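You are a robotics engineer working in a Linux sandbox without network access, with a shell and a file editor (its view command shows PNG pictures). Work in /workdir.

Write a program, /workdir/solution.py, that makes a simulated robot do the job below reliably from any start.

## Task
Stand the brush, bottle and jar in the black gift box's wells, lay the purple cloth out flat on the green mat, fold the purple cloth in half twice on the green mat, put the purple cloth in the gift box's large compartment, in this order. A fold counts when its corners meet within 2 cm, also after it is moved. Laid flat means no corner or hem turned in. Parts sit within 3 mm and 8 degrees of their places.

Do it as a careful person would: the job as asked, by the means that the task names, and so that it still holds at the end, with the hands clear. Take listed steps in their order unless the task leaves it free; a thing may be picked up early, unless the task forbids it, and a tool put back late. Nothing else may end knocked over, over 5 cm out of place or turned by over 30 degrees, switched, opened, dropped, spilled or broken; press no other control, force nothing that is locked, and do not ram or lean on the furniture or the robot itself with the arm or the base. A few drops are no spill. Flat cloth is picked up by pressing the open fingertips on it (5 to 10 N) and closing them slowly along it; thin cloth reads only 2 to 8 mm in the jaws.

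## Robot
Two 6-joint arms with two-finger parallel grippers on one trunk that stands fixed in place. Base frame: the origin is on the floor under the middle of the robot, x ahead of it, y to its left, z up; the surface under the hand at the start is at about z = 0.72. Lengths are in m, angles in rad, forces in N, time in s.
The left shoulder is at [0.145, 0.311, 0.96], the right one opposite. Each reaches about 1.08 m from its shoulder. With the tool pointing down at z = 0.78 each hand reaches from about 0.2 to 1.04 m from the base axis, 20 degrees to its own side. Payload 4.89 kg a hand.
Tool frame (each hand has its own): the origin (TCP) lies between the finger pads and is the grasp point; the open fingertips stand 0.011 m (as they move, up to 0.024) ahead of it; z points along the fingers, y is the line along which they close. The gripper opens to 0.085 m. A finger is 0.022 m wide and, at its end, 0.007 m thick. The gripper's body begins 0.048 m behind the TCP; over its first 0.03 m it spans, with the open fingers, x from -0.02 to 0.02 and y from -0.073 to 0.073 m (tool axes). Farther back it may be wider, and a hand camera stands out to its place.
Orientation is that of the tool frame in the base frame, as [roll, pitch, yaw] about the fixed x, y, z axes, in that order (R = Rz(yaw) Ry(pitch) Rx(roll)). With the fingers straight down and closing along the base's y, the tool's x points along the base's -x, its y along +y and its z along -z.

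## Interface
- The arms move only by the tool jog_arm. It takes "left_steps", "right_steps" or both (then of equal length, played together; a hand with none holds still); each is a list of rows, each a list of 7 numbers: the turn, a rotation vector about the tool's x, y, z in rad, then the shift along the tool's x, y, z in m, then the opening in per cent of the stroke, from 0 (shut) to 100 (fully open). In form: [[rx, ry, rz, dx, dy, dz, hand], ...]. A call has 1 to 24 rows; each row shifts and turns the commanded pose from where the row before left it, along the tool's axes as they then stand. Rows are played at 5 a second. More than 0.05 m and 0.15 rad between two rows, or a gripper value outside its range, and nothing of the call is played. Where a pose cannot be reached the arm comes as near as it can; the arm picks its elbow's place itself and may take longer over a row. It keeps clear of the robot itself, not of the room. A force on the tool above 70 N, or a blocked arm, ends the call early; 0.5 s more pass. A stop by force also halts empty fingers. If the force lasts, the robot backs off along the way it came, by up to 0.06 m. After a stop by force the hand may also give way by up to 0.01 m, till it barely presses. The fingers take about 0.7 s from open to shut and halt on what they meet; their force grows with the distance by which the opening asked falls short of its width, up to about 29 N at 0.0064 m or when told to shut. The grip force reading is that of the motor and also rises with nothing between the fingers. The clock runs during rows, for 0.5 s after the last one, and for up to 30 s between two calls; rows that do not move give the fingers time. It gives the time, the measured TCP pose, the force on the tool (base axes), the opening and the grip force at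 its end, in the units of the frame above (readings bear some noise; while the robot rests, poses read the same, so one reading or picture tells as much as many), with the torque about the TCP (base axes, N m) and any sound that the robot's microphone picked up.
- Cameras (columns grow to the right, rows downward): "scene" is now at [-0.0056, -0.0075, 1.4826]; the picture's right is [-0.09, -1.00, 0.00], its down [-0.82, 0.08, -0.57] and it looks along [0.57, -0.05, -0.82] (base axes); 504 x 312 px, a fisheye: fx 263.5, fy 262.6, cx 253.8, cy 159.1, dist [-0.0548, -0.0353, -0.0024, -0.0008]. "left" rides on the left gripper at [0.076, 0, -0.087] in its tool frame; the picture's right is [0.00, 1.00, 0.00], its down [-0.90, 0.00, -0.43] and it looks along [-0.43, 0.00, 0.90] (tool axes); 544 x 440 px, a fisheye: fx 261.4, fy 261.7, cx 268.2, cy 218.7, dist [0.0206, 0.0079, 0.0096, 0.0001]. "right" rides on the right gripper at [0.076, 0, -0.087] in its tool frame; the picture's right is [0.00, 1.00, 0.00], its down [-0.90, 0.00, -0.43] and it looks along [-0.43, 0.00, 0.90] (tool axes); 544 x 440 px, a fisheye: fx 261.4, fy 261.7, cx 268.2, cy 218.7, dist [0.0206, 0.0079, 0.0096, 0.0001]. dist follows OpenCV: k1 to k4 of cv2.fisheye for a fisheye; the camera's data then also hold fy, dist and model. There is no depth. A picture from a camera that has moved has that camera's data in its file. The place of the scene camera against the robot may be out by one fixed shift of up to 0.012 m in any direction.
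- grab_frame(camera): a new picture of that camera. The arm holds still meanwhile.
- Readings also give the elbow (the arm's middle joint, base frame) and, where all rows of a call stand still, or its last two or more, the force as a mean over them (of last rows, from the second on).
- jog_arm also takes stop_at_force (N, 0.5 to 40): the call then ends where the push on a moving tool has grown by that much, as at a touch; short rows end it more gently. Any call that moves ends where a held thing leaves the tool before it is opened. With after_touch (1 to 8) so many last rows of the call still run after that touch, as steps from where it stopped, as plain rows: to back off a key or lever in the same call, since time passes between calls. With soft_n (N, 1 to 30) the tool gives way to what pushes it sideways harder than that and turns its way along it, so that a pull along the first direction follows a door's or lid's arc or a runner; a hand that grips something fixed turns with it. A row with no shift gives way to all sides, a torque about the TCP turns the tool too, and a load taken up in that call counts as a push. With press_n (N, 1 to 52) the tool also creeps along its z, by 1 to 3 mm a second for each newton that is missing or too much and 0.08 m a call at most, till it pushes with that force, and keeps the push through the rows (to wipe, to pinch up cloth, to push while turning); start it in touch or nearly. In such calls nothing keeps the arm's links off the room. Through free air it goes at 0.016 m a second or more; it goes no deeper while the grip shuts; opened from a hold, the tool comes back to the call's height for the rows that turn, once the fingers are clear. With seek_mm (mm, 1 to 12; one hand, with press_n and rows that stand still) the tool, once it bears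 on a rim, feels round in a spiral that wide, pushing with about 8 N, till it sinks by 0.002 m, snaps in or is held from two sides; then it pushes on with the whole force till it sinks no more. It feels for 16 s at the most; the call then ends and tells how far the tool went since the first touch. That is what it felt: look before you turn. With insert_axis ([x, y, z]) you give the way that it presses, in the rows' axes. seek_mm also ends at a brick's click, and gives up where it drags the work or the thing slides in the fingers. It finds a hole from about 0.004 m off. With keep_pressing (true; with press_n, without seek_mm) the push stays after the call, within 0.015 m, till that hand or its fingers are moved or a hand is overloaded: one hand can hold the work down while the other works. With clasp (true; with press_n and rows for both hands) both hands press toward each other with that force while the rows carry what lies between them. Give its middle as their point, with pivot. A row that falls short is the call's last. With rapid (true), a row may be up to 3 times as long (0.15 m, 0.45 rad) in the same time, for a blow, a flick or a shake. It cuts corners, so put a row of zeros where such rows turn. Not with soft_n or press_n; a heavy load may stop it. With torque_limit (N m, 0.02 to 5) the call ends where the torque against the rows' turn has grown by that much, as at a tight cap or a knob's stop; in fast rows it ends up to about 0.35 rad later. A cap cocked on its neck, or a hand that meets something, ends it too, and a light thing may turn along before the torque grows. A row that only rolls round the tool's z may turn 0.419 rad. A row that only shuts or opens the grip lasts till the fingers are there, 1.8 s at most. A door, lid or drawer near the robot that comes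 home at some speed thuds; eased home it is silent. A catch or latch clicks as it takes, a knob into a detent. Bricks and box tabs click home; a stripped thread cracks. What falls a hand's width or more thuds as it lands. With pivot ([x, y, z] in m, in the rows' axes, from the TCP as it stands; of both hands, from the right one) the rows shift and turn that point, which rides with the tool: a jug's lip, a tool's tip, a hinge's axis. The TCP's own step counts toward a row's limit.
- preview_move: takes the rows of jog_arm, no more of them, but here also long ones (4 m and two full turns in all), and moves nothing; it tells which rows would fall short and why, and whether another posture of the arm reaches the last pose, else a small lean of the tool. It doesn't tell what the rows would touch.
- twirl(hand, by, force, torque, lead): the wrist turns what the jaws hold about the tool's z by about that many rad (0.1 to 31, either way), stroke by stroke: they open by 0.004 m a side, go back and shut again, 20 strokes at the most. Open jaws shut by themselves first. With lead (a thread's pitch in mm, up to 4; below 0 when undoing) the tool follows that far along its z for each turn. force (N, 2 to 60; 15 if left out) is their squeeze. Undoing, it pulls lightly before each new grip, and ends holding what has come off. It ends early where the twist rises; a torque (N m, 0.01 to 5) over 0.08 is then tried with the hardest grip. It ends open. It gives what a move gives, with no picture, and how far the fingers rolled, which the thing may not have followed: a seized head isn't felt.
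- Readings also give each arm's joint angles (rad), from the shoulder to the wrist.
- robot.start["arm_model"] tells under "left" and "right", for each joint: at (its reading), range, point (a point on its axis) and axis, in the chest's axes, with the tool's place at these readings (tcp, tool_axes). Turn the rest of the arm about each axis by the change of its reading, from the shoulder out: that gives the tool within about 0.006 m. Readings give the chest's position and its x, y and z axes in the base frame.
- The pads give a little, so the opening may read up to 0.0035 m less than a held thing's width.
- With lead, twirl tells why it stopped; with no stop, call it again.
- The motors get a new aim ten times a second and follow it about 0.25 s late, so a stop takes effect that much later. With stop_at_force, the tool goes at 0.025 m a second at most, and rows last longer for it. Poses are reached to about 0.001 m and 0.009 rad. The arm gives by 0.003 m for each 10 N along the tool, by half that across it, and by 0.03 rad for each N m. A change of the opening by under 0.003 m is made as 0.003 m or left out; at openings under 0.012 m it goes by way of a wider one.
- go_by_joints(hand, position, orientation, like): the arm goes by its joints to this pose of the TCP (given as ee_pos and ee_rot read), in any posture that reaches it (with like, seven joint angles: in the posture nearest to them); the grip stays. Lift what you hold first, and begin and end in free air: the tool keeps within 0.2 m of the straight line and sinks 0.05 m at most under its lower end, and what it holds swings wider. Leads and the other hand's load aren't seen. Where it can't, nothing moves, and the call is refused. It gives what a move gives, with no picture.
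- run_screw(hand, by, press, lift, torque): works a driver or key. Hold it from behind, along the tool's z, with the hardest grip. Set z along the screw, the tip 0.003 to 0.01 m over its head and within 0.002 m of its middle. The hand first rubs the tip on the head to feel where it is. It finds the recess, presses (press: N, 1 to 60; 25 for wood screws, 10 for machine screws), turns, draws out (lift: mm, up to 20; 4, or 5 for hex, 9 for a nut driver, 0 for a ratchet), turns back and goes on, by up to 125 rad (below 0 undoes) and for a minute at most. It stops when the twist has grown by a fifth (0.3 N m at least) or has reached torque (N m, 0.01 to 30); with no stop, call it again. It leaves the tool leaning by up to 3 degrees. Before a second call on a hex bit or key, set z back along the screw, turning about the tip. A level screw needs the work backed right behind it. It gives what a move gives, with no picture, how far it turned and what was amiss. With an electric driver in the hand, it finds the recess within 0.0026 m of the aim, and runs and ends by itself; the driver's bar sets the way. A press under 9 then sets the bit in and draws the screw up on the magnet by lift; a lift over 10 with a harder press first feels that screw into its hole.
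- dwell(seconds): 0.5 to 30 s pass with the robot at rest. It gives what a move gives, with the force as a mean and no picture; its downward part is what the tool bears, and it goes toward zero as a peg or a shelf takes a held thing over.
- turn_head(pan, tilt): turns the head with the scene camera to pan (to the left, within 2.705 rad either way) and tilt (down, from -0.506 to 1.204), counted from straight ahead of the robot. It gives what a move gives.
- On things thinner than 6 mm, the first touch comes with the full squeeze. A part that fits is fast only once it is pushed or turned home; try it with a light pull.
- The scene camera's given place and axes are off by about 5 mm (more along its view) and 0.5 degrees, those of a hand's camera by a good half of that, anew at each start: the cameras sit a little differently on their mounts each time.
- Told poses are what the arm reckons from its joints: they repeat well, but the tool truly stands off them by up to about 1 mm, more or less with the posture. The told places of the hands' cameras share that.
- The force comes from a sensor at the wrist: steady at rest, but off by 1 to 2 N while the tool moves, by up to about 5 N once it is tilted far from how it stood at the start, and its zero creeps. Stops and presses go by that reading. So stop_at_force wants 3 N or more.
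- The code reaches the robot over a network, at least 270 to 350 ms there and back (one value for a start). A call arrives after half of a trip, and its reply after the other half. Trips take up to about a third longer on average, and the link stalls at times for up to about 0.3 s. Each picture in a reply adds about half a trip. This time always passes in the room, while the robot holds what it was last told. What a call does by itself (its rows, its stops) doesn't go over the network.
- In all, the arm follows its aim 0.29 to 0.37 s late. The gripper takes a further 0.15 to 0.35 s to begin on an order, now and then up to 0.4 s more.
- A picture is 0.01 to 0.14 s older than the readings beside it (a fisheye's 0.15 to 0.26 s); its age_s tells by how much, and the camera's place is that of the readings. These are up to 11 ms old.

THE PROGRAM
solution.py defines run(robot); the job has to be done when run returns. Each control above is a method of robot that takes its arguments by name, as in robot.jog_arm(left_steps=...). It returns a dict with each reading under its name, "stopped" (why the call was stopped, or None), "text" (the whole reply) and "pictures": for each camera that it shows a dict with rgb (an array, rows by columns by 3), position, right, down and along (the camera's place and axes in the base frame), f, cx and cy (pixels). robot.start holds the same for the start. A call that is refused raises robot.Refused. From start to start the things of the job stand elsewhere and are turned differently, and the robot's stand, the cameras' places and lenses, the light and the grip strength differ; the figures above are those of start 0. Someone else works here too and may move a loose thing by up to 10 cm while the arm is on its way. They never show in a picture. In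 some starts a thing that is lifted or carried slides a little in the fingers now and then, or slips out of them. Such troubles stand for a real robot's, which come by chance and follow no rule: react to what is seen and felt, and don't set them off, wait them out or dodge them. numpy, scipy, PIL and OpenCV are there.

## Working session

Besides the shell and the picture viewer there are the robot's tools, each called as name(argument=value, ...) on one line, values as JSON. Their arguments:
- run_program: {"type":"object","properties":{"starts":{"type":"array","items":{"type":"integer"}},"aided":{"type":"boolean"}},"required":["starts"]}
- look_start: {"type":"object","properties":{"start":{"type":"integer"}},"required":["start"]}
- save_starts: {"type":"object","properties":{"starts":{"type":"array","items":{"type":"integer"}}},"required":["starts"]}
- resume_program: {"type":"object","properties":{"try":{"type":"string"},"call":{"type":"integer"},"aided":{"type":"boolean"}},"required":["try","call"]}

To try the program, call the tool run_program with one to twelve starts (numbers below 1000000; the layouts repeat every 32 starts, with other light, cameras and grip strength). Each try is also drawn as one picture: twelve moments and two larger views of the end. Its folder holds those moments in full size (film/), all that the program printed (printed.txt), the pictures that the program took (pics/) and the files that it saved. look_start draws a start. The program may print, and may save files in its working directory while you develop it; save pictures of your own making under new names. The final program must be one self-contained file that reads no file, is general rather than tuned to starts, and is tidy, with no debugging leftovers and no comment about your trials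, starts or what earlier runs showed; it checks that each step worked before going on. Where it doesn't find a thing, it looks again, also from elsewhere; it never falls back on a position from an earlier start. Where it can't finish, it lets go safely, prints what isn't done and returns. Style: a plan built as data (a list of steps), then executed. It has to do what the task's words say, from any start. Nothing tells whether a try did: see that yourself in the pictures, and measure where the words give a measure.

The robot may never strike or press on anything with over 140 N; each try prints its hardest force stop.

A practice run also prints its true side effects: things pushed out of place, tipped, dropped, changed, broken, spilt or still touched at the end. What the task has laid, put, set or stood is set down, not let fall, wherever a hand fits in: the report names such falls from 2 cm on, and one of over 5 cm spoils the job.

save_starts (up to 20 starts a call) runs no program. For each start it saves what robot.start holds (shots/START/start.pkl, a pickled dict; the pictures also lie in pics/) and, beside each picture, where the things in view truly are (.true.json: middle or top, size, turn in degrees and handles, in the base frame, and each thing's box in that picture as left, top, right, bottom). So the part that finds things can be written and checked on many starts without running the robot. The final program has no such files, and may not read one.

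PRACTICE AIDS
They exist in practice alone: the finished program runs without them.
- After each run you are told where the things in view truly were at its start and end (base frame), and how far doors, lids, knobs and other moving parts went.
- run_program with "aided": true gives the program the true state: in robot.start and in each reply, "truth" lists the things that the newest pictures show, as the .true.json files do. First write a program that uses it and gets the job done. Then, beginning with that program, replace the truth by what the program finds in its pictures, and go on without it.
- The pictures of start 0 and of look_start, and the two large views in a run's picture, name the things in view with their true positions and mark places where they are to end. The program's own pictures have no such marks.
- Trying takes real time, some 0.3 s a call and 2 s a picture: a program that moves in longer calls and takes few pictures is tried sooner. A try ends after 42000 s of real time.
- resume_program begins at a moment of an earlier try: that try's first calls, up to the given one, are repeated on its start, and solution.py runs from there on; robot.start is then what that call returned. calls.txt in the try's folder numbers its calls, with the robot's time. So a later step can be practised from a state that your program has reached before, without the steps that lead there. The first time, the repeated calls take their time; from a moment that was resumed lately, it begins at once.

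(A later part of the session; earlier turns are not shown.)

View /workdir/v/a.png

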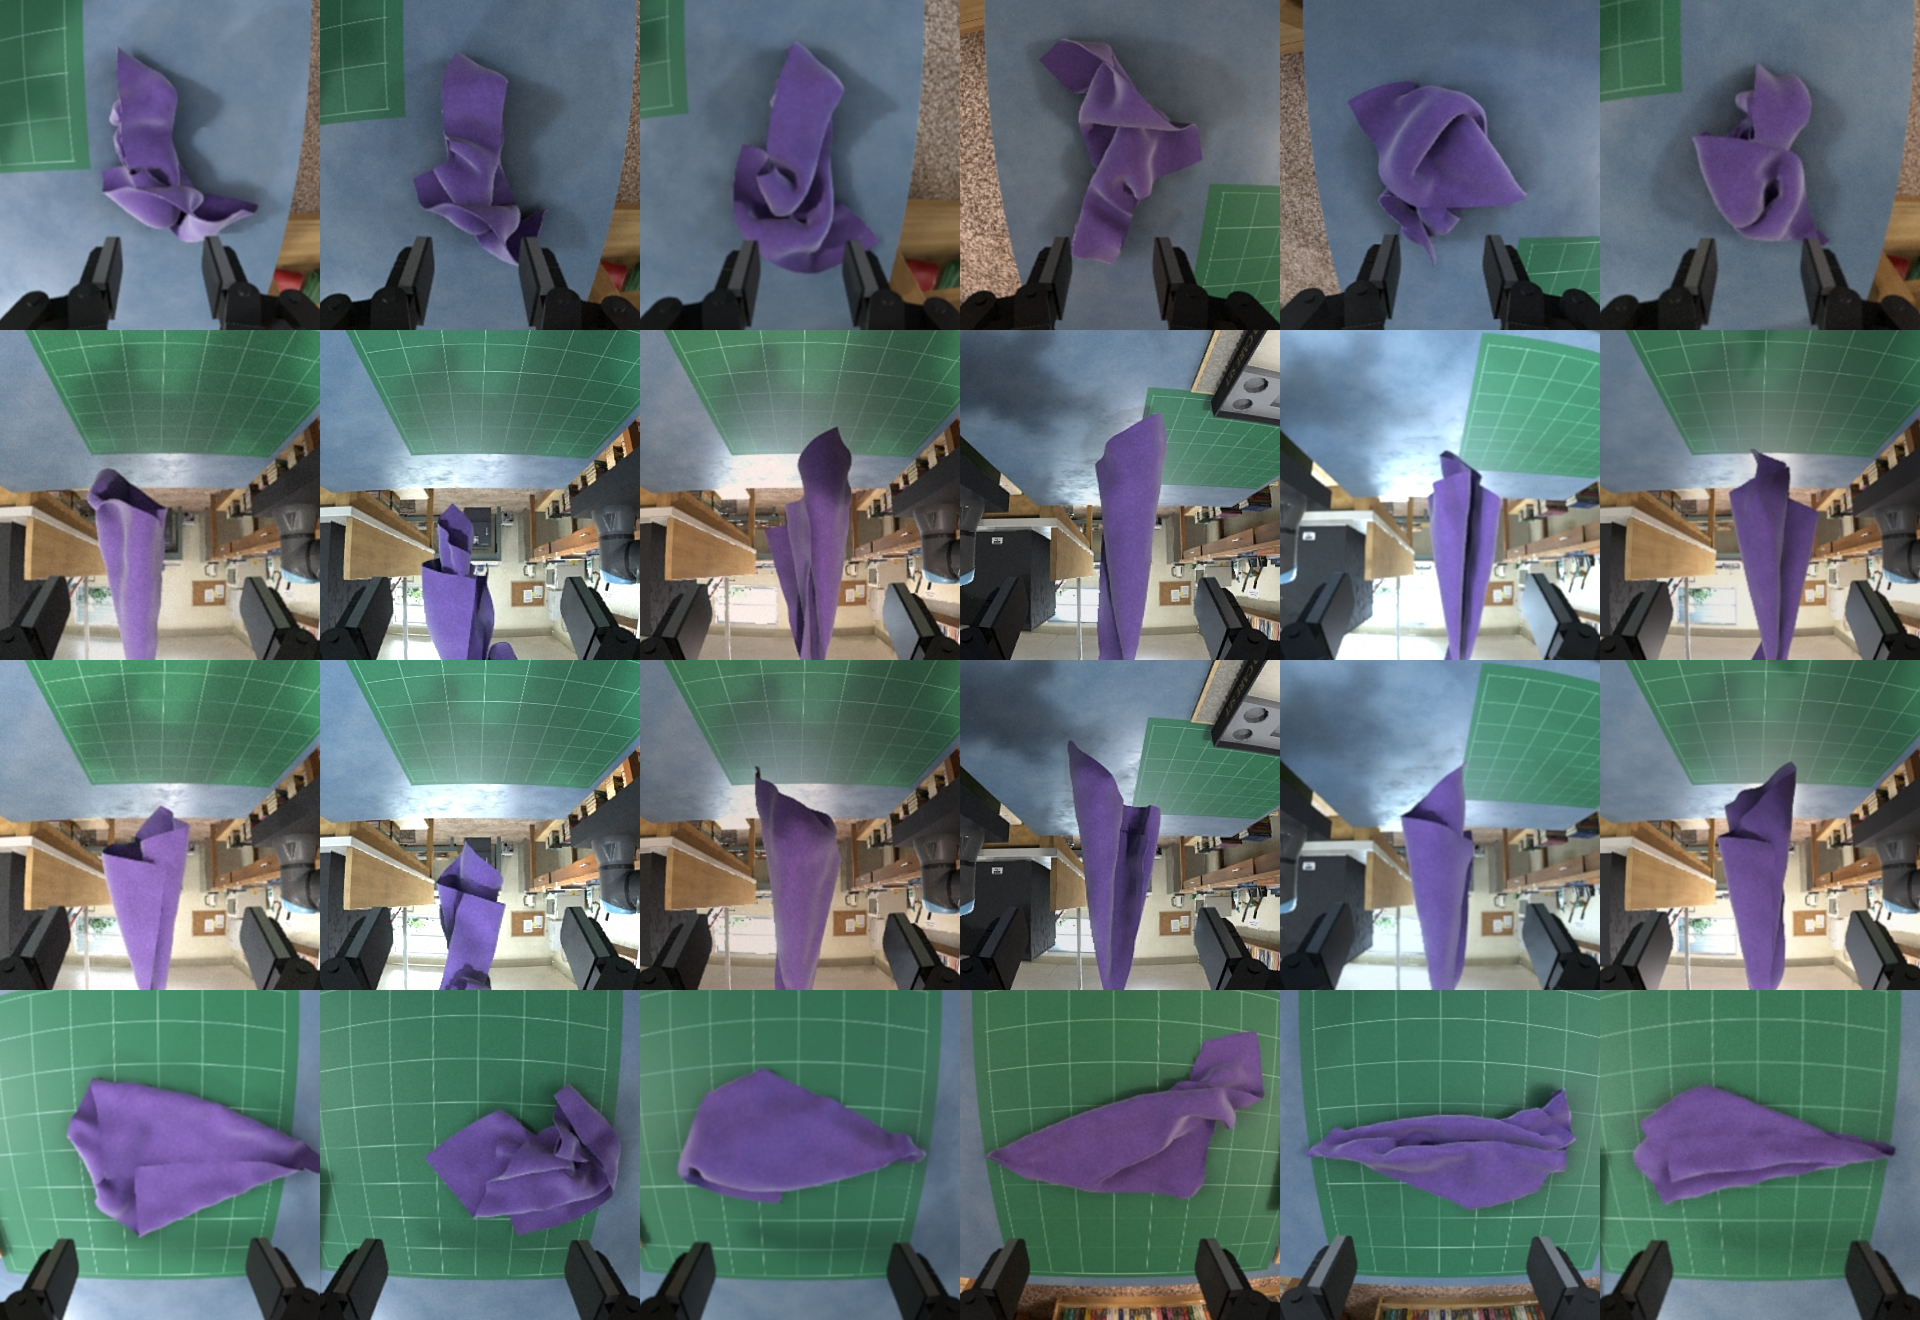

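```bash
cd /workdir
cat > dev/core.py <<'E'
import numpy as np
import cv2
from scipy import ndimage, optimize
from scipy.spatial.transform import Rotation

HANDS = ("left", "right")
OTHER = {"left": "right", "right": "left"}
TABLE = 0.72


class Trouble(Exception):
    """A step did not work out and has to be taken up again."""


# ---------------------------------------------------------------- geometry

def unit(v):
    v = np.asarray(v, float)
    return v / (np.linalg.norm(v) + 1e-12)


def length(v):
    return float(np.linalg.norm(v))


def wrap(angle, period=2 * np.pi):
    return (angle + period / 2) % period - period / 2


def heading(angle):
    return np.array([np.cos(angle), np.sin(angle)])


def bearing(v):
    return float(np.arctan2(v[1], v[0]))


def leftward(v):
    return np.array([-v[1], v[0]])


def pose(xy, z, yaw=0.0, lean=(0.0, 0.0)):
    """A hand's pose: its place, the way its camera faces, and the way its fingers lean off plumb."""
    return np.array([xy[0], xy[1], z, yaw, lean[0], lean[1]], float)


def shifted(q, xy=(0.0, 0.0), z=0.0, yaw=0.0):
    return q + pose(xy, z, yaw)


def axes_of(q):
    plumb = Rotation.from_euler("yz", [np.pi, q[3]])
    return (Rotation.from_rotvec([q[5], -q[4], 0.0]) * plumb).as_matrix()


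# ---------------------------------------------------------------- cameras

class View:
    """One fisheye picture with its camera's place."""

    ANGLES = np.linspace(0.0, 1.35, 1400)

    def __init__(self, picture):
        self.rgb = np.ascontiguousarray(picture["rgb"])
        self.place = np.array(picture["position"], float)
        self.axes = np.array([picture["right"], picture["down"], picture["along"]], float).T
        self.focal = np.array([picture["f"], picture.get("fy", picture["f"])], float)
        self.middle = np.array([picture["cx"], picture["cy"]], float)
        self.dist = np.array(picture.get("dist", np.zeros(4)), float)

    def _bend(self, t):
        k, s = self.dist, t * t
        return t * (1 + s * (k[0] + s * (k[1] + s * (k[2] + s * k[3]))))

    def project(self, points):
        q = (np.asarray(points, float) - self.place) @ self.axes
        r = np.hypot(q[..., 0], q[..., 1]) + 1e-12
        t = np.minimum(np.arctan2(r, q[..., 2]), self.ANGLES[-1])
        return q[..., :2] * (self._bend(t) / r)[..., None] * self.focal + self.middle

    def rays(self, pixels):
        d = (np.asarray(pixels, float) - self.middle) / self.focal
        r = np.hypot(d[..., 0], d[..., 1]) + 1e-12
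        t = np.interp(r, self._bend(self.ANGLES), self.ANGLES)
        return np.concatenate([d * (np.sin(t) / r)[..., None], np.cos(t)[..., None]], -1) @ self.axes.T

    def on_level(self, pixels, z):
        d = self.rays(pixels)
        return (self.place + d * ((z - self.place[2]) / np.minimum(d[..., 2], -1e-3))[..., None])[..., :2]

    def sample(self, image, points):
        px = self.project(points).astype(np.float32)
        return cv2.remap(image, px[..., 0], px[..., 1], cv2.INTER_LINEAR)


class Chart:
    """A square grid on a level plane; its columns run along x, its rows along y."""

    def __init__(self, centre, half, cell):
        self.cell = cell
        self.size = int(round(2 * half / cell))
        self.origin = np.asarray(centre[:2], float) - half

    def points(self, z):
        u, v = np.meshgrid(np.arange(self.size), np.arange(self.size))
        xy = self.place(np.stack([u, v], -1))
        return np.concatenate([xy, np.full(u.shape + (1,), z)], -1)

    def place(self, cells):
        return self.origin + np.asarray(cells, float) * self.cell

    def cells(self, xy):
        return (np.asarray(xy, float) - self.origin) / self.cell


# ---------------------------------------------------------------- arms

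class Arms:
    """Both arms, moved through poses in the base frame."""

    REACH = 0.800            # shoulder to first wrist joint, a little short of a straight elbow
    WRIST_SIDE, WRIST_OUT, WRIST_BACK = 0.1333, 0.0997, 0.242
    ROLL = 2.9

    def __init__(self, robot):
        self.robot = robot
        self.readings = dict(robot.start)
        self.grip = {h: 100.0 for h in HANDS}
        chest = np.array(robot.start["chest position"])
        self.shoulder = {h: chest + robot.start["arm_model"][h]["point"][0] for h in HANDS}

    def call(self, control, **arguments):
        reply = getattr(self.robot, control)(**arguments)
        self.readings.update(reply)
        return reply

    def look(self, camera):
        view = View(self.call("grab_frame", camera=camera)["pictures"][camera])
        view.opening = self.grip.get(camera)
        DBG.saw(self, camera, view)  # dbg
        return view

    def place(self, hand):
        return np.array(self.readings[hand + "_ee_pos"], float)

    def axes(self, hand):
        return Rotation.from_euler("xyz", self.readings[hand + "_ee_rot"]).as_matrix()

    def opening(self, hand):
        return self.readings[hand + "_opening"]

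    def force(self, hand):
        return np.array(self.readings[hand + "_force"], float)

    def pose(self, hand):
        axes = self.axes(hand)
        lean = unit(axes[:2, 2]) * np.arccos(np.clip(-axes[2, 2], -1, 1))
        plumb = Rotation.from_rotvec([-lean[1], lean[0], 0.0]).as_matrix() @ axes
        place = self.place(hand)
        q = pose(place, place[2], bearing(-plumb[:2, 0]), lean)
        roll = self.readings[hand + "_joint angles"][6] * (1 if hand == "left" else -1)
        about = self.posture(hand, q)[0] + roll
        q[3] = about + wrap(q[3] - about)
        return q

    def posture(self, hand, q):
        """The way the arm points, and how far it is stretched, with the hand at q."""
        along = axes_of(q)[:, 2]
        wrist = q[:3] - self.WRIST_BACK * along - self.shoulder[hand]
        side = self.WRIST_SIDE * (1 if hand == "left" else -1)
        azimuth = bearing(wrist) + np.arcsin(np.clip(side / length(wrist[:2]), -1, 1))
        normal = np.append(leftward(heading(azimuth)), 0.0)
        joint = wrist - self.WRIST_OUT * unit(np.cross(along, normal))
        return azimuth, float(np.hypot(joint[:2] @ heading(azimuth), joint[2]))

    def azimuth(self, hand, xy):
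        return self.posture(hand, pose(xy, TABLE))[0]

    def easy_yaw(self, hand, xy, yaw, period=np.pi):
        """Of the yaws that do the same, the one that turns the wrist least."""
        ahead = self.azimuth(hand, xy)
        return ahead + wrap(yaw - ahead, period)

    def leaned(self, hand, q, way=None, most=1.2):
        """q, leaning further (outward, or along `way`) just enough to be reached; None if that fails."""
        way = unit(q[:2] - self.shoulder[hand][:2]) if way is None else way

        def excess(lean):
            return self.posture(hand, q + pose((0, 0), 0, 0, way * lean))[1] - self.REACH
        if excess(0.0) <= 0:
            return q
        if excess(most) > 0:
            return None
        return q + pose((0, 0), 0, 0, way * optimize.brentq(excess, 0.0, most, xtol=1e-3))

    def within_reach(self, hand, q):
        """The nearest pose to q that the arm reaches: leaning outward, and drawn in if that is too little."""
        inward = unit(self.shoulder[hand][:2] - q[:2])
        most = max(1.2 - length(q[4:]), 0.01)
        for step in range(150):
            reached = self.leaned(hand, shifted(q, inward * 0.004 * step), most=most)
            if reached is not None:
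                ahead = self.posture(hand, reached)[0]
                return shifted(reached, yaw=np.clip(q[3], ahead - self.ROLL, ahead + self.ROLL) - q[3])
        return q

    def play(self, paths, **options):
        """Play one (pose, grip) a row for each hand named; returns why it stopped, or None."""
        rows = {}
        for hand, path in paths.items():
            place, axes = self.place(hand), self.axes(hand)
            rows[hand] = []
            for q, grip in path:
                turned = axes_of(q)
                turn = Rotation.from_matrix(axes.T @ turned).as_rotvec()
                rows[hand].append([*turn, *(axes.T @ (q[:3] - place)), float(grip)])
                place, axes = q[:3], turned
        count = len(next(iter(rows.values())))
        for first in range(0, count, 24):
            reply = self.call("jog_arm", **{h + "_steps": rows[h][first:first + 24] for h in rows}, **options)
            for hand in rows:
                self.grip[hand] = rows[hand][min(first + 24, count) - 1][6]
            if reply.get("stopped"):
                DBG.log("stopped", reply["stopped"][:150])  # dbg
                return reply["stopped"]
        return None

    def move(self, routes, grips=None, step=0.045, rest=0, **options):
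        """Take each hand named through its list of poses, in step with the other."""
        grips = {**self.grip, **(grips or {})}
        paths = {h: [self.pose(h)] for h in routes}
        for leg in range(max(len(route) for route in routes.values())):
            ends = {h: (paths[h][-1], route[min(leg, len(route) - 1)]) for h, route in routes.items()}
            count = 1
            while True:
                legs = {h: [self.within_reach(h, a + (b - a) * i / count) for i in range(1, count + 1)]
                        for h, (a, b) in ends.items()}
                jumps = np.concatenate([np.diff([ends[h][0]] + legs[h], axis=0) for h in legs])
                over = max(np.linalg.norm(jumps[:, :3], axis=1).max() / step,
                           np.linalg.norm(jumps[:, 3:], axis=1).max() / 0.135)
                if over <= 1 or count > 200:
                    break
                count = max(count + 1, int(count * over))
            for hand in routes:
                paths[hand] += legs[hand]
        paths = {h: path[1:] + [path[-1]] * rest for h, path in paths.items()}
        stopped = self.play({h: [(q, grips[h]) for q in path] for h, path in paths.items()}, **options)
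        self.shortfall = max(length(self.place(h) - paths[h][-1][:3]) for h in paths)
        if self.shortfall > 0.006 and not stopped: DBG.log("SHORT", {h: (np.round(self.pose(h), 3), np.round(paths[h][-1], 3)) for h in paths}, self.readings["text"][-300:])  # dbg
        return stopped

    def go(self, hand, *route, grip=None, **options):
        return self.move({hand: route}, None if grip is None else {hand: grip}, **options)

    def set_grips(self, grips, rest=2):
        return self.play({h: [(self.pose(h), grip)] * rest for h, grip in grips.items()})

E
cat > dev/dbg.py <<'E'

import time, os, pickle, traceback
class _Dbg:
    def __init__(self):
        self.f = open('log.txt', 'w'); self.n = 0; self.arms = None; self.truth = {}; self.t0 = time.time(); self.views = 0
        os.makedirs('d', exist_ok=True)
    def now(self):
        return self.arms.readings['t'] if self.arms else 0
    def log(self, *a):
        with np.printoptions(precision=4, suppress=True, linewidth=200):
            print('%6.1f' % self.now(), *a, file=self.f, flush=True)
    def note(self, r):
        for t in r.get('truth') or []:
            self.truth[t['name']] = t
    def saw(self, arms, cam, view):
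        self.arms = arms; self.note(arms.readings); self.views += 1
        view.id = self.views; view.cam = cam
        pickle.dump(dict(view={k: v for k, v in view.__dict__.items()}, truth=dict(self.truth), readings={k: v for k, v in arms.readings.items() if k not in ('pictures', 'truth', 'text', 'arm_model')}), open('d/v%03d.pkl' % self.views, 'wb'))
    def corners(self):
        t = self.truth.get('purple cloth')
        return None if t is None else np.array(t['own_corners'])
    def cloth(self, tag):
        t = self.truth.get('purple cloth')
        if t:
            c = np.array(t['own_corners'])
            self.log(tag, 'TRUE open', t['lies_open'], 'top', t['top_z'], 'sides', np.linalg.norm(c - np.roll(c, -1, 0), axis=1).round(3), t['own_corners'], {k: v for k, v in t.items() if k not in ('name','centre','corners','own_corners','lies_open','top_z','box')})
    def pic(self, tag, view, centre, half=0.27, marks=(), outline=None, z=0.722, size=360):
        ch = Chart(centre, half, 2 * half / size)
        im = view.sample(view.rgb, ch.points(z)).copy()
        P = lambda p: tuple(int(round(x)) for x in ch.cells(p[:2]))
        if outline is not None:
            for p in outline[::3]: cv2.circle(im, P(p), 0, (255, 255, 255), -1)
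        c = self.corners()
        if c is not None:
            for p in c: cv2.circle(im, P(p), 4, (255, 255, 0), 1)
        for p in marks: cv2.drawMarker(im, P(p), (255, 0, 0), cv2.MARKER_CROSS, 9, 1)
        im = np.ascontiguousarray(im.transpose(1, 0, 2)[::-1, ::-1])
        self.save(tag, im)
    def save(self, tag, im):
        self.n += 1
        cv2.imwrite('d/%03d_%s.png' % (self.n, tag), im[..., ::-1])
DBG = _Dbg()

E
cat > dev/sheet.py <<'E'

# ---------------------------------------------------------------- seeing the cloth

SIDE = 0.30                  # the cloth's edge


def purpleness(rgb):
    """Positive on the purple cloth, negative on the blue table, the green mat and grey things."""
    r, g, b = np.log(cv2.GaussianBlur(rgb.astype(np.float32), (0, 0), 0.7) + 6).transpose(2, 0, 1)
    return np.minimum(r - g - 0.06, b - g - 0.18)


def unhidden(view):
    """1 where a picture shows the room, 0 on the camera's own fingers and its dark rim."""
    rows, columns = view.rgb.shape[:2]
    seen = np.zeros((rows, columns), np.float32)
    cv2.circle(seen, tuple(int(c) for c in view.middle), int(1.05 * view.focal[0]), 1.0, -1)
    if view.opening is not None:
        seen[int(view.middle[1] + 0.11 * view.focal[1]):] = 0
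    seen[[0, -1]] = seen[:, [0, -1]] = 0
    return seen


class Outline:
    """The cloth's outline on the table, anticlockwise in even steps."""

    STEP = 0.002

    def __init__(self, points):
        closed = np.vstack([points, points[:1]])
        run = np.append(0, np.cumsum(np.linalg.norm(np.diff(closed, axis=0), axis=1)))
        at = np.arange(0, run[-1], self.STEP)
        self.points = np.stack([np.interp(at, run, closed[:, i]) for i in (0, 1)], 1)
        shape = self.points.astype(np.float32)
        if cv2.contourArea(shape, oriented=True) < 0:
            self.points = self.points[::-1]
        moments = cv2.moments(shape * 1000)
        self.area = moments["m00"] * 1e-6
        self.centre = np.array([moments["m10"], moments["m01"]]) / moments["m00"] * 1e-3
        self.cut_off = False

    def arms_of(self, span):
        steps = int(span / self.STEP)
        return np.roll(self.points, -steps, 0) - self.points, np.roll(self.points, steps, 0) - self.points

    def angles(self, span):
        """The inner angle at each point, between the points `span` along the outline on either side."""
        ahead, behind = self.arms_of(span)
        return (np.arctan2(behind[:, 1], behind[:, 0]) - np.arctan2(ahead[:, 1], ahead[:, 0])) % (2 * np.pi)

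    def tips(self, span=0.024, bluntest=2.4):
        """The outline's points, each as (place, inner angle, inward way)."""
        angles = self.angles(span)
        ahead = self.arms_of(span)[0]
        sharpest = ndimage.minimum_filter1d(angles, int(1.5 * span / self.STEP), mode="wrap")
        return [(self.points[i], angles[i], heading(bearing(ahead[i]) + angles[i] / 2))
                for i in np.flatnonzero((angles == sharpest) & (angles < bluntest))]


def cloth_outline(views, near, half=0.4, cell=0.0015, z=TABLE + 0.002):
    """The outline that all the views agree on, or None where they show no cloth."""
    chart = Chart(near, half, cell)
    points = chart.points(z)
    score = np.full(points.shape[:2], np.inf, np.float32)
    for view in views:
        seen = view.sample(unhidden(view), points) > 0.99
        score[seen] = np.minimum(score, view.sample(purpleness(view.rgb), points))[seen]
    unseen = np.isinf(score)
    mask = ndimage.binary_opening(ndimage.binary_closing((score > 0) & ~unseen, iterations=2))
    contours = cv2.findContours(mask.astype(np.uint8), cv2.RETR_EXTERNAL, cv2.CHAIN_APPROX_NONE)[0]
    contour = max(contours, key=cv2.contourArea, default=None)
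    if contour is None or cv2.contourArea(contour) * cell ** 2 < 0.002:
        return None
    cells = contour[:, 0]
    outline = Outline(chart.place(ndimage.gaussian_filter1d(cells.astype(float), 1.0, axis=0, mode="wrap")))
    outline.cut_off = bool(ndimage.binary_dilation(unseen, iterations=3)[cells[:, 1], cells[:, 0]].any())
    return outline

E
cat > dev/e4.py <<'E'

class Lab:
    def __init__(self, robot):
        self.a = a = Arms(robot)
        DBG.arms = a; DBG.note(robot.start)
        a.look('scene')
        t = DBG.truth['green mat']
        self.mat = np.array(t['top'][:2])
        box = np.array(DBG.truth['black gift box']['centre'][:2])
        ways = [heading(np.radians(t['yaw']) + k * np.pi / 2) for k in range(4)]
        tobox = max(ways, key=lambda w: w @ (box - self.mat))
        self.out = max([leftward(tobox), -leftward(tobox)], key=lambda w: w[0])
        self.left = leftward(self.out)
        self.holder = 'left' if tobox @ self.left > 0 else 'right'
        self.picker = OTHER[self.holder]
        self.mid = self.mat - 0.04 * tobox
        self.mid = self.mid + self.out * (0.55 - self.mid @ self.out)
        self.tobox = tobox

    def side(self, h):
        return self.left * (1 if h == 'left' else -1)

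    def watch_pose(self, h, xy, height=0.33, yaw=None):
        yaw = bearing(self.out) if yaw is None else yaw
        return pose(xy + heading(yaw) * (0.076 - 0.12 * (height + 0.087)), TABLE + height, yaw)

    def rise(self, h, z):
        q = self.a.pose(h); q[2] = max(q[2], z); return q

    def pinch(self, h, xy, closing, width=45, press=7):
        a = self.a
        yaw = a.easy_yaw(h, xy, closing + np.pi / 2)
        q = pose(xy, TABLE + 0.03, yaw)
        out = heading(yaw) * np.sign(heading(yaw) @ (xy - a.shoulder[h][:2]))
        q2 = a.leaned(h, q, out, 0.55)
        q = q2 if q2 is not None else a.within_reach(h, q)
        q[:2] -= unit(q[4:]) * 0.022 * np.sin(length(q[4:]))
        a.go(h, shifted(q, z=0.07), shifted(q, z=0.012), grip=width)
        a.go(h, shifted(q, z=-0.02), step=0.008, stop_at_force=4)
        q = a.pose(h)
        a.play({h: [(q, g) for g in [width, *np.linspace(width, 0, 6), 0]]}, press_n=press)
        DBG.log('pinch', h, xy, 'touch', q[:3], 'end', a.place(h), a.force(h), 'opening', a.opening(h))

    def shake(self, hands, way=(0, 0), z=-0.1, times=2):
        a = self.a
        a.play({h: [(shifted(a.pose(h), np.array(way) * k, z * k), 0) for k in [1, 0] * times + [0]] for h in hands}, rapid=True)

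    def trail(self, h):
        a = self.a; s = self.side(h); o = OTHER[h]
        mid = self.mid - 0.05 * self.out
        start, end = mid - 0.26 * s, mid + 0.24 * s
        yaw = a.pose(h)[3]
        a.move({h: [self.rise(h, TABLE + 0.3), pose(mid + 0.05 * s, TABLE + 0.52, yaw)], o: [self.rise(o, TABLE + 0.3), pose(mid - 0.5 * s, TABLE + 0.38, bearing(self.out))]})
        DBG.log('lifted opening', a.opening(h))
        self.shake([h], self.out * 0.08, 0.0)
        v = a.look('scene'); DBG.cloth('hang')
        a.go(h, pose(start, TABLE + 0.44, yaw), pose(start + 0.12 * s, TABLE + 0.33, yaw), pose(end - 0.06 * s, TABLE + 0.06, yaw), pose(end, TABLE + 0.04, yaw))

    def spread(self, tag):
        a = self.a
        ql, qr = a.pose('left'), a.pose('right')
        span = length(ql[:2] - qr[:2]); turn = wrap(bearing(self.left) - bearing(ql[:2] - qr[:2]))
        yaws = {h: a.pose(h)[3] + turn for h in HANDS}
        def at(along, z, span):
            return {h: pose(self.mid + self.out * along + self.side(h) * span / 2, TABLE + z, yaws[h]) for h in HANDS}
        def route(*legs):
            return {h: [l[h] for l in legs] for h in HANDS}
        a.move(route({h: shifted(a.pose(h), z=0.15) for h in HANDS}, at(0.0, 0.42, span - 0.01)))
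        f0 = {h: a.force(h) for h in HANDS}
        st = a.move(route(at(0.0, 0.42, span + 0.05)), step=0.005, stop_at_force=3.5)
        wide = length(a.place('left') - a.place('right'))
        DBG.log('spread span', round(span, 3), 'taut', round(wide, 3), [a.force(h) - f0[h] for h in HANDS], 'openings', [a.opening(h) for h in HANDS])
        span = wide - 0.012
        a.move(route(at(0.0, 0.42, span)))
        self.shake(HANDS, self.out * 0.09, 0.0)
        v = a.look('scene'); DBG.cloth('hang2'); DBG.save(tag + 'hang', v.rgb[:, 72:432])
        a.move(route(at(0.22, 0.34, span), at(0.12, 0.24, span), at(-0.11, 0.05, span), at(-0.16, 0.03, span)))

    def release(self, h, width=45):
        a = self.a
        a.set_grips({h: width})
        a.go(h, shifted(a.pose(h), z=0.06))

def run(robot):
    L = Lab(robot); a = L.a
    p, k = L.picker, L.holder
    c = np.array(DBG.truth['purple cloth']['centre'][:2])
    views = []
    for d in (-0.07, 0.07):
        a.go(p, L.rise(p, TABLE + 0.25), L.watch_pose(p, c + d * L.left, 0.25))
        views.append(a.look(p))
    o = cloth_outline(views, c)
    tips = o.tips()
    t = max(tips, key=lambda t: length(t[0] - o.centre) - 0.05 * abs(t[1] - 1.4))
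    DBG.pic('heap', views[-1], c, marks=[t[0]], outline=o.points)
    L.pinch(p, t[0] + 0.018 * t[2], bearing(t[2]) + np.pi / 2)
    L.trail(p)
    grip = a.place(p)[:2]
    c = grip - 0.3 * L.side(p)
    a.go(k, L.watch_pose(k, c, 0.28)); v = a.look(k); DBG.cloth('kite')
    o = cloth_outline([v], c)
    t = max(o.tips(), key=lambda t: length(t[0] - grip))
    DBG.log('kite len', length(t[0] - grip), 'area', o.area / 0.09)
    DBG.pic('kite', v, grip - 0.22 * L.side(p), marks=[t[0]], outline=o.points)
    L.pinch(k, t[0] + 0.018 * t[2], bearing(t[2]) + np.pi / 2)
    for i in range(3):
        L.spread('s%d' % i)
        line = a.place(p)[:2], a.place(k)[:2]
        L.release(p)
        c = (line[0] + line[1]) / 2 + 0.13 * L.out + L.side(p) * 0.06
        a.go(p, L.watch_pose(p, c, 0.33), grip=100); v = a.look(p); DBG.cloth('laid')
        o = cloth_outline([v], c)
        tips = [t for t in o.tips(bluntest=2.1) if length(t[0] - line[1]) < 0.33 and length(t[0] - line[1]) > 0.2] or o.tips()
        t = max(tips, key=lambda t: t[0] @ L.out)
        DBG.log('laid area', round(o.area / 0.09, 3), 'cut', o.cut_off, [(np.round(length(t[0] - line[1]), 3), int(np.degrees(t[1]))) for t in o.tips()])
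        DBG.pic('laid%d' % i, v, c - L.side(p) * 0.06, marks=[t[0]], outline=o.points)
        if o.area > 0.8 * 0.09 or i == 2:
            break
        L.pinch(p, t[0] + 0.018 * t[2], bearing(t[2]) + np.pi / 2)
    L.release(k)
    a.move({p: [pose(L.mid + 0.4 * L.side(p), TABLE + 0.35, bearing(L.out))], k: [L.watch_pose(k, L.mid, 0.33)]}, {k: 100})
    v = a.look(k); DBG.cloth('end'); DBG.pic('end', v, L.mid)
    DBG.log('real', time.time() - DBG.t0)
E
cat > dev/grid.py <<'E'
"""grid.py RUNPREFIX CELL [pattern] : one row per start of the debug pictures"""
import sys,glob,re,os
from PIL import Image, ImageDraw
pre,cell=sys.argv[1],int(sys.argv[2]); pat=sys.argv[3] if len(sys.argv)>3 else ''
only=sys.argv[4].split(',') if len(sys.argv)>4 else None
runs=sorted(glob.glob(f'/workdir/runs/{pre}_*'),key=lambda r:int(re.findall(r'start(\d+)',r)[0]))
if only: runs=[r for r in runs if re.findall(r'start(\d+)',r)[0] in only]
rows=[[(re.findall(r'start(\d+)',r)[0],f) for f in sorted(glob.glob(r+'/d/*.png')) if re.search(pat,os.path.basename(f))] for r in runs]
maxc=2000//cell
if max(map(len,rows))>maxc or max(map(len,rows))*2<=maxc or os.environ.get('FLOW'):
    flat=[x for r in rows for x in r]; rows=[flat[i:i+maxc] for i in range(0,len(flat),maxc)]
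W=Image.new('RGB',(cell*max(map(len,rows)),cell*len(rows)))
for i,r in enumerate(rows):
    for j,(s,f) in enumerate(r):
        im=Image.open(f).convert('RGB'); im.thumbnail((cell,cell),Image.LANCZOS) if max(im.size)>=cell else None
        if max(im.size)<cell: k=cell/max(im.size); im=im.resize((int(im.width*k),int(im.height*k)),Image.LANCZOS)
        ImageDraw.Draw(im).text((2,2),s+':'+os.path.basename(f)[:-4],fill=(255,255,0))
        W.paste(im,(j*cell,i*cell))
W.save('/workdir/v/a.png'); print(W.size)
E
cat dev/core.py dev/dbg.py dev/sheet.py dev/e4.py > solution.py
cat > /tmp/t.py <<'E'
import pickle,os
os.chdir('/tmp')
exec(open('/workdir/solution.py').read())
class R: pass
for i in (0,4,6):
    r=R(); r.start=pickle.load(open(f'/workdir/shots/{i}/start.pkl','rb'))
    a=Arms(r)
    for h in HANDS: print(h,a.pose(h).round(3),a.posture(h,a.pose(h)),r.start[h+'_joint angles'], np.abs(axes_of(a.pose(h))-a.axes(h)).max())
print(a.within_reach('left',pose((0.9,-0.2),1.0)),a.within_reach('left',pose((1.0,-0.3),1.0)))
E
python3 /tmp/t.py
```

```text
left [ 4.320e-01  5.390e-01  1.101e+00  1.000e-03 -0.000e+00  1.000e-03] (np.float64(0.6573265315413238), 0.4668054753029575) [-0.66, -0.298, 0.0, 1.929, 1.63, 1.571, -0.661] 8.7705190332521e-13
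right [ 6.730e-01 -4.340e-01  1.028e+00 -1.000e-03 -0.000e+00 -2.000e-03] (np.float64(-0.24160438790749972), 0.5875156172698647) [-0.243, 0.284, 0.0, 1.539, 1.826, 1.573, -0.244] 9.034136286278915e-13
left [ 0.542  0.14   0.997  0.001 -0.     0.   ] (np.float64(-0.2839983794930707), 0.5226702053346195) [0.283, 0.176, 0.0, 1.756, 1.932, 1.571, 0.283] 1.1023755693007065e-12
right [ 5.780e-01 -4.460e-01  1.025e+00  1.000e-03 -2.000e-03 -1.000e-03] (np.float64(-0.3096423832636102), 0.5060271609967318) [-0.312, 0.065, 0.0, 1.81, 1.873, 1.571, -0.312] 9.770248846074914e-13
left [ 5.600e-01 -3.300e-02  1.017e+00 -1.000e-03 -0.000e+00 -0.000e+00] (np.float64(-0.5372915309782041), 0.6360615766914743) [0.536, 0.433, 0.0, 1.361, 1.794, 1.571, 0.536] 1.1023755693007065e-12
right [ 2.570e-01 -8.970e-01  1.053e+00  1.000e-03  2.000e-03  2.000e-03] (np.float64(-1.4408045226463932), 0.5209199558982262) [-1.442, 0.04, 0.0, 1.763, 1.801, 1.569, -1.442] 7.529241986825586e-13
[ 0.9        -0.2         1.          0.          0.65615137 -0.48443798] [ 0.90791849 -0.22945218  1.          0.          0.84908018 -0.65051882]
```

run_program(starts=[4,7,9,12,1,8,16,31], aided=true)

```text
start 4: the program ran to its end; ended at 141 s after 57 calls; force stops 0; side effects: none; picture: runs/007_start4/film.png
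truly, at the start (base frame, m): black gift box middle [0.513, -0.368, 0.743], turned -93.0 degrees; velvet brush middle [0.376, -0.25, 0.743], turned -173.0 degrees; cleaner bottle middle [0.329, -0.432, 0.766], turned 108.0 degrees; stylus gel jar middle [0.341, -0.353, 0.74], turned 72.0 degrees; purple cloth middle [0.636, 0.308, 0.742], its own corners [[0.543, 0.268, 0.721], [0.634, 0.323, 0.721], [0.65, 0.391, 0.722], [0.638, 0.231, 0.721]], 21% lying open; green mat top [0.44, 0.01, 0.72], turned -90.0 degrees; gift box's large compartment top [0.515, -0.323, 0.732], turned -93.0 degrees; care set board middle [0.458, -0.366, 0.724], turned -93.0 degrees; orange t-shirt middle [0.741, -0.602, 0.752], its own corners (two of the hem, then the upper outer ends) [[0.745, -0.681, 0.721], [0.737, -0.609, 0.721], [0.839, -0.553, 0.721], [0.664, -0.657, 0.721]], the middle of its top edge [0.763, -0.518, 0.725], 20% lying open
truly, at the end (base frame, m): black gift box middle [0.513, -0.368, 0.743], turned -93.0 degrees; velvet brush middle [0.376, -0.25, 0.743], turned -173.0 degrees; cleaner bottle middle [0.329, -0.432, 0.766], turned 108.0 degrees; stylus gel jar middle [0.341, -0.353, 0.74], turned 72.0 degrees; purple cloth middle [0.523, -0.039, 0.729], its own corners [[0.673, -0.068, 0.721], [0.567, -0.067, 0.739], [0.463, -0.033, 0.742], [0.531, -0.063, 0.723]], 33% lying open; green mat top [0.44, 0.01, 0.72], turned -90.0 degrees; gift box's large compartment top [0.515, -0.323, 0.732], turned -93.0 degrees
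truly, parts that move: white carton left bottom flap turns from 90 (shut) to 0 (open) degrees: 0 at the start, 0 to 0 on the way, 0 at the end; white carton back bottom flap turns from 90 (shut) to 0 (open) degrees: 0 at the start, 0 to 0 on the way, 0 at the end

start 7: the program ran to its end; ended at 143 s after 58 calls; force stops 0; side effects: none; picture: runs/007_start7/film.png
truly, at the start (base frame, m): black gift box middle [0.511, -0.369, 0.743], turned -85.0 degrees; velvet brush middle [0.334, -0.25, 0.743], turned 12.0 degrees; cleaner bottle middle [0.374, -0.367, 0.766], turned 177.0 degrees; stylus gel jar middle [0.368, -0.494, 0.74], turned -48.0 degrees; purple cloth middle [0.644, 0.309, 0.744], its own corners [[0.517, 0.267, 0.731], [0.661, 0.279, 0.721], [0.695, 0.431, 0.723], [0.653, 0.242, 0.721]], 18% lying open; green mat top [0.44, 0.01, 0.72], turned -90.0 degrees; gift box's large compartment top [0.506, -0.324, 0.732], turned -85.0 degrees; care set board middle [0.456, -0.374, 0.724], turned -85.0 degrees; orange t-shirt middle [0.741, -0.602, 0.752], its own corners (two of the hem, then the upper outer ends) [[0.745, -0.681, 0.721], [0.737, -0.609, 0.721], [0.839, -0.553, 0.721], [0.664, -0.657, 0.721]], the middle of its top edge [0.763, -0.518, 0.725], 20% lying open
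truly, at the end (base frame, m): black gift box middle [0.511, -0.369, 0.743], turned -85.0 degrees; velvet brush middle [0.334, -0.25, 0.743], turned 12.0 degrees; cleaner bottle middle [0.374, -0.367, 0.766], turned 177.0 degrees; stylus gel jar middle [0.368, -0.494, 0.74], turned -48.0 degrees; purple cloth middle [0.406, 0.022, 0.723], its own corners [[0.367, 0.226, 0.73], [0.528, 0.005, 0.724], [0.366, -0.178, 0.724], [0.547, 0.034, 0.723]], 52% lying open; green mat top [0.44, 0.01, 0.72], turned -90.0 degrees; gift box's large compartment top [0.506, -0.324, 0.732], turned -85.0 degrees
truly, parts that move: white carton left bottom flap turns from 90 (shut) to 0 (open) degrees: 0 at the start, 0 to 0 on the way, 0 at the end; white carton back bottom flap turns from 90 (shut) to 0 (open) degrees: 0 at the start, 0 to 0 on the way, 0 at the end

start 9: the program ran to its end; ended at 141 s after 57 calls; force stops 0; side effects: none; picture: runs/007_start9/film.png
truly, at the start (base frame, m): black gift box middle [0.562, -0.319, 0.743], turned 156.0 degrees; velvet brush middle [0.337, -0.239, 0.743], turned -16.0 degrees; cleaner bottle middle [0.335, -0.392, 0.766], turned -95.0 degrees; stylus gel jar middle [0.329, -0.471, 0.74], turned -95.0 degrees; purple cloth middle [0.7, 0.307, 0.743], its own corners [[0.605, 0.272, 0.721], [0.705, 0.296, 0.721], [0.753, 0.392, 0.725], [0.719, 0.233, 0.721]], 18% lying open; green mat top [0.44, 0.01, 0.72], turned -90.0 degrees; gift box's large compartment top [0.604, -0.337, 0.732], turned 156.0 degrees; orange t-shirt middle [0.741, -0.602, 0.752], its own corners (two of the hem, then the upper outer ends) [[0.745, -0.681, 0.721], [0.737, -0.609, 0.721], [0.839, -0.553, 0.721], [0.664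, -0.657, 0.721]], the middle of its top edge [0.763, -0.518, 0.725], 20% lying open; care set board middle [0.456, -0.357, 0.724], turned -95.0 degrees
truly, at the end (base frame, m): black gift box middle [0.562, -0.319, 0.743], turned 156.0 degrees; velvet brush middle [0.337, -0.239, 0.743], turned -16.0 degrees; cleaner bottle middle [0.335, -0.392, 0.766], turned -95.0 degrees; stylus gel jar middle [0.329, -0.471, 0.74], turned -95.0 degrees; purple cloth middle [0.404, 0.049, 0.727], its own corners [[0.436, 0.241, 0.725], [0.5, 0.053, 0.729], [0.422, -0.087, 0.732], [0.464, -0.003, 0.721]], 38% lying open; green mat top [0.44, 0.01, 0.72], turned -90.0 degrees; gift box's large compartment top [0.604, -0.337, 0.732], turned 156.0 degrees
truly, parts that move: white carton left bottom flap turns from 90 (shut) to 0 (open) degrees: 0 at the start, 0 to 0 on the way, 0 at the end; white carton front bottom flap turns from 90 (shut) to 0 (open) degrees: 0 at the start, 0 to 0 on the way, 0 at the end; white carton back bottom flap turns from 90 (shut) to 0 (open) degrees: 0 at the start, 0 to 0 on the way, 0 at the end

start 12: the program ran to its end; ended at 141 s after 58 calls; force stops 0; side effects: none; picture: runs/007_start12/film.png
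truly, at the start (base frame, m): black gift box middle [0.503, -0.361, 0.743], turned -81.0 degrees; velvet brush middle [0.355, -0.332, 0.743], turned -159.0 degrees; cleaner bottle middle [0.339, -0.432, 0.766], turned -81.0 degrees; stylus gel jar middle [0.383, -0.473, 0.74], turned -109.0 degrees; purple cloth middle [0.71, 0.35, 0.739], its own corners [[0.59, 0.335, 0.721], [0.709, 0.337, 0.721], [0.804, 0.45, 0.726], [0.687, 0.289, 0.721]], 26% lying open; green mat top [0.44, 0.01, 0.72], turned -90.0 degrees; gift box's large compartment top [0.496, -0.317, 0.732], turned -81.0 degrees; care set board middle [0.448, -0.369, 0.724], turned -81.0 degrees; orange t-shirt middle [0.741, -0.602, 0.752], its own corners (two of the hem, then the upper outer ends) [[0.745, -0.681, 0.721], [0.737, -0.609, 0.721], [0.839, -0.553, 0.721], [0.664, -0.657, 0.721]], the middle of its top edge [0.763, -0.518, 0.725], 20% lying open
truly, at the end (base frame, m): black gift box middle [0.503, -0.361, 0.743], turned -81.0 degrees; velvet brush middle [0.355, -0.332, 0.743], turned -159.0 degrees; cleaner bottle middle [0.339, -0.432, 0.766], turned -81.0 degrees; stylus gel jar middle [0.383, -0.473, 0.74], turned -109.0 degrees; purple cloth middle [0.46, 0.048, 0.725], its own corners [[0.612, 0.177, 0.722], [0.533, -0.035, 0.721], [0.399, -0.074, 0.747], [0.422, 0.168, 0.722]], 70% lying open; green mat top [0.44, 0.01, 0.72], turned -90.0 degrees; gift box's large compartment top [0.496, -0.317, 0.732], turned -81.0 degrees
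truly, parts that move: white carton left bottom flap turns from 90 (shut) to 0 (open) degrees: 0 at the start, 0 to 0 on the way, 0 at the end; white carton back bottom flap turns from 90 (shut) to 0 (open) degrees: 0 at the start, 0 to 0 on the way, 0 at the end

start 1: the program ran to its end; ended at 132 s after 57 calls; force stops 0; side effects: none; picture: runs/007_start1/film.png
truly, at the start (base frame, m): black gift box middle [0.748, 0.044, 0.743], turned -89.0 degrees; velvet brush middle [0.906, 0.008, 0.743], turned 154.0 degrees; cleaner bottle middle [0.889, 0.136, 0.766], turned 81.0 degrees; stylus gel jar middle [0.909, 0.203, 0.74], turned -132.0 degrees; purple cloth middle [0.528, -0.641, 0.737], its own corners [[0.635, -0.635, 0.721], [0.548, -0.647, 0.721], [0.413, -0.718, 0.721], [0.521, -0.542, 0.721]], 24% lying open; green mat top [0.76, -0.31, 0.72], turned 90.0 degrees; gift box's large compartment top [0.747, 0.089, 0.732], turned -89.0 degrees; paperback book middle [0.528, 0.58, 0.93], turned 90.0 degrees; paperback book middle [0.533, 0.582, 0.906], turned 94.0 degrees; paperback book middle [0.528, 0.577, 0.879], turned 91.0 degrees; paperback book middle [0.528, 0.578, 0.852], turned 91.0 degrees; orange t-shirt middle [0.459, 0.302, 0.752], its own corners (two of the hem, then the upper outer ends) [[0.455, 0.381, 0.721], [0.463, 0.309, 0.721], [0.361, 0.253, 0.721], [0.536, 0.357, 0.721]], the middle of its top edge [0.437, 0.218, 0.725], 20% lying open
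truly, at the end (base frame, m): black gift box middle [0.748, 0.044, 0.743], turned -89.0 degrees; velvet brush middle [0.906, 0.008, 0.743], turned 154.0 degrees; cleaner bottle middle [0.889, 0.136, 0.766], turned 81.0 degrees; stylus gel jar middle [0.909, 0.203, 0.74], turned -132.0 degrees; purple cloth middle [0.381, -0.35, 0.733], its own corners [[0.392, -0.503, 0.723], [0.347, -0.402, 0.728], [0.38, -0.157, 0.721], [0.355, -0.392, 0.734]], 23% lying open; green mat top [0.76, -0.31, 0.72], turned 90.0 degrees; gift box's large compartment top [0.747, 0.089, 0.732], turned -89.0 degrees

start 8: the program ran to its end; ended at 147 s after 57 calls; force stops 0; side effects: none; picture: runs/007_start8/film.png
truly, at the start (base frame, m): black gift box middle [0.733, 0.214, 0.743], turned 86.0 degrees; velvet brush middle [0.896, 0.095, 0.743], turned -147.0 degrees; cleaner bottle middle [0.894, 0.18, 0.766], turned -3.0 degrees; stylus gel jar middle [0.899, 0.253, 0.74], turned -101.0 degrees; purple cloth middle [0.455, -0.531, 0.737], its own corners [[0.56, -0.538, 0.766], [0.45, -0.533, 0.721], [0.385, -0.631, 0.721], [0.499, -0.439, 0.721]], 24% lying open; green mat top [0.76, -0.21, 0.72], turned 90.0 degrees; gift box's large compartment top [0.73, 0.169, 0.732], turned 86.0 degrees; paperback book middle [0.528, 0.68, 0.93], turned 90.0 degrees; paperback book middle [0.533, 0.682, 0.906], turned 94.0 degrees; paperback book middle [0.528, 0.677, 0.879], turned 91.0 degrees; paperback book middle [0.528, 0.678, 0.852], turned 91.0 degrees; orange t-shirt middle [0.459, 0.402, 0.752], its own corners (two of the hem, then the upper outer ends) [[0.455, 0.481, 0.721], [0.463, 0.409, 0.721], [0.361, 0.353, 0.721], [0.536, 0.457, 0.721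]], the middle of its top edge [0.437, 0.318, 0.725], 20% lying open
truly, at the end (base frame, m): black gift box middle [0.733, 0.214, 0.743], turned 86.0 degrees; velvet brush middle [0.896, 0.095, 0.743], turned -147.0 degrees; cleaner bottle middle [0.894, 0.18, 0.766], turned -3.0 degrees; stylus gel jar middle [0.899, 0.253, 0.74], turned -101.0 degrees; purple cloth middle [0.41, -0.227, 0.728], its own corners [[0.359, -0.364, 0.735], [0.479, -0.202, 0.726], [0.402, -0.111, 0.723], [0.509, -0.218, 0.721]], 37% lying open; green mat top [0.76, -0.21, 0.72], turned 90.0 degrees; gift box's large compartment top [0.73, 0.169, 0.732], turned 86.0 degrees

start 16: the program ran to its end; ended at 163 s after 60 calls; force stops 0; side effects: none; picture: runs/007_start16/film.png
truly, at the start (base frame, m): black gift box middle [0.723, -0.01, 0.743], turned 82.0 degrees; velvet brush middle [0.87, -0.178, 0.743], turned -118.0 degrees; cleaner bottle middle [0.918, 0.026, 0.766], turned 174.0 degrees; stylus gel jar middle [0.91, 0.099, 0.74], turned 37.0 degrees; purple cloth middle [0.451, -0.755, 0.737], its own corners [[0.579, -0.744, 0.722], [0.472, -0.747, 0.721], [0.356, -0.854, 0.721], [0.448, -0.664, 0.721]], 30% lying open; green mat top [0.76, -0.41, 0.72], turned 90.0 degrees; gift box's large compartment top [0.717, -0.054, 0.732], turned 82.0 degrees; paperback book middle [0.528, 0.48, 0.93], turned 90.0 degrees; paperback book middle [0.533, 0.482, 0.906], turned 94.0 degrees; paperback book middle [0.528, 0.477, 0.879], turned 91.0 degrees; paperback book middle [0.528, 0.478, 0.852], turned 91.0 degrees; orange t-shirt middle [0.459, 0.202, 0.752], its own corners (two of the hem, then the upper outer ends) [[0.455, 0.281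, 0.721], [0.463, 0.209, 0.721], [0.361, 0.153, 0.721], [0.536, 0.257, 0.721]], the middle of its top edge [0.437, 0.118, 0.725], 20% lying open
truly, at the end (base frame, m): black gift box middle [0.723, -0.01, 0.743], turned 82.0 degrees; velvet brush middle [0.87, -0.178, 0.743], turned -118.0 degrees; cleaner bottle middle [0.918, 0.026, 0.766], turned 174.0 degrees; stylus gel jar middle [0.91, 0.099, 0.74], turned 37.0 degrees; purple cloth middle [0.414, -0.491, 0.726], its own corners [[0.471, -0.613, 0.726], [0.473, -0.482, 0.721], [0.373, -0.296, 0.752], [0.528, -0.513, 0.725]], 39% lying open; green mat top [0.76, -0.41, 0.72], turned 90.0 degrees; gift box's large compartment top [0.717, -0.054, 0.732], turned 82.0 degrees

start 31: the program ran to its end; ended at 137 s after 57 calls; force stops 0; side effects: none; picture: runs/007_start31/film.png
truly, at the start (base frame, m): black gift box middle [0.901, -0.123, 0.743], turned -118.0 degrees; velvet brush middle [0.649, -0.219, 0.742], turned 34.0 degrees; cleaner bottle middle [0.752, -0.344, 0.766], turned -13.0 degrees; stylus gel jar middle [0.849, -0.429, 0.74], turned -45.0 degrees; purple cloth middle [0.527, 0.383, 0.739], its own corners [[0.468, 0.293, 0.721], [0.519, 0.368, 0.721], [0.529, 0.518, 0.721], [0.539, 0.314, 0.745]], 19% lying open; green mat top [0.587, 0.035, 0.72], turned -45.0 degrees; gift box's large compartment top [0.922, -0.083, 0.732], turned -118.0 degrees
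truly, at the end (base frame, m): black gift box middle [0.901, -0.123, 0.743], turned -118.0 degrees; velvet brush middle [0.649, -0.219, 0.742], turned 34.0 degrees; cleaner bottle middle [0.752, -0.344, 0.766], turned -13.0 degrees; stylus gel jar middle [0.849, -0.429, 0.74], turned -45.0 degrees; purple cloth middle [0.558, 0.034, 0.726], its own corners [[0.672, 0.11, 0.728], [0.391, 0.151, 0.732], [0.561, 0.121, 0.721], [0.643, -0.077, 0.726]], 45% lying open; green mat top [0.587, 0.035, 0.72], turned -45.0 degrees; gift box's large compartment top [0.922, -0.083, 0.732], turned -118.0 degrees
truly, parts that move: white carton left bottom flap turns from 90 (shut) to 0 (open) degrees: 0 at the start, 0 to 0 on the way, 0 at the end; white carton back bottom flap turns from 90 (shut) to 0 (open) degrees: 0 at the start, 0 to 0 on the way, 0 at the end
```

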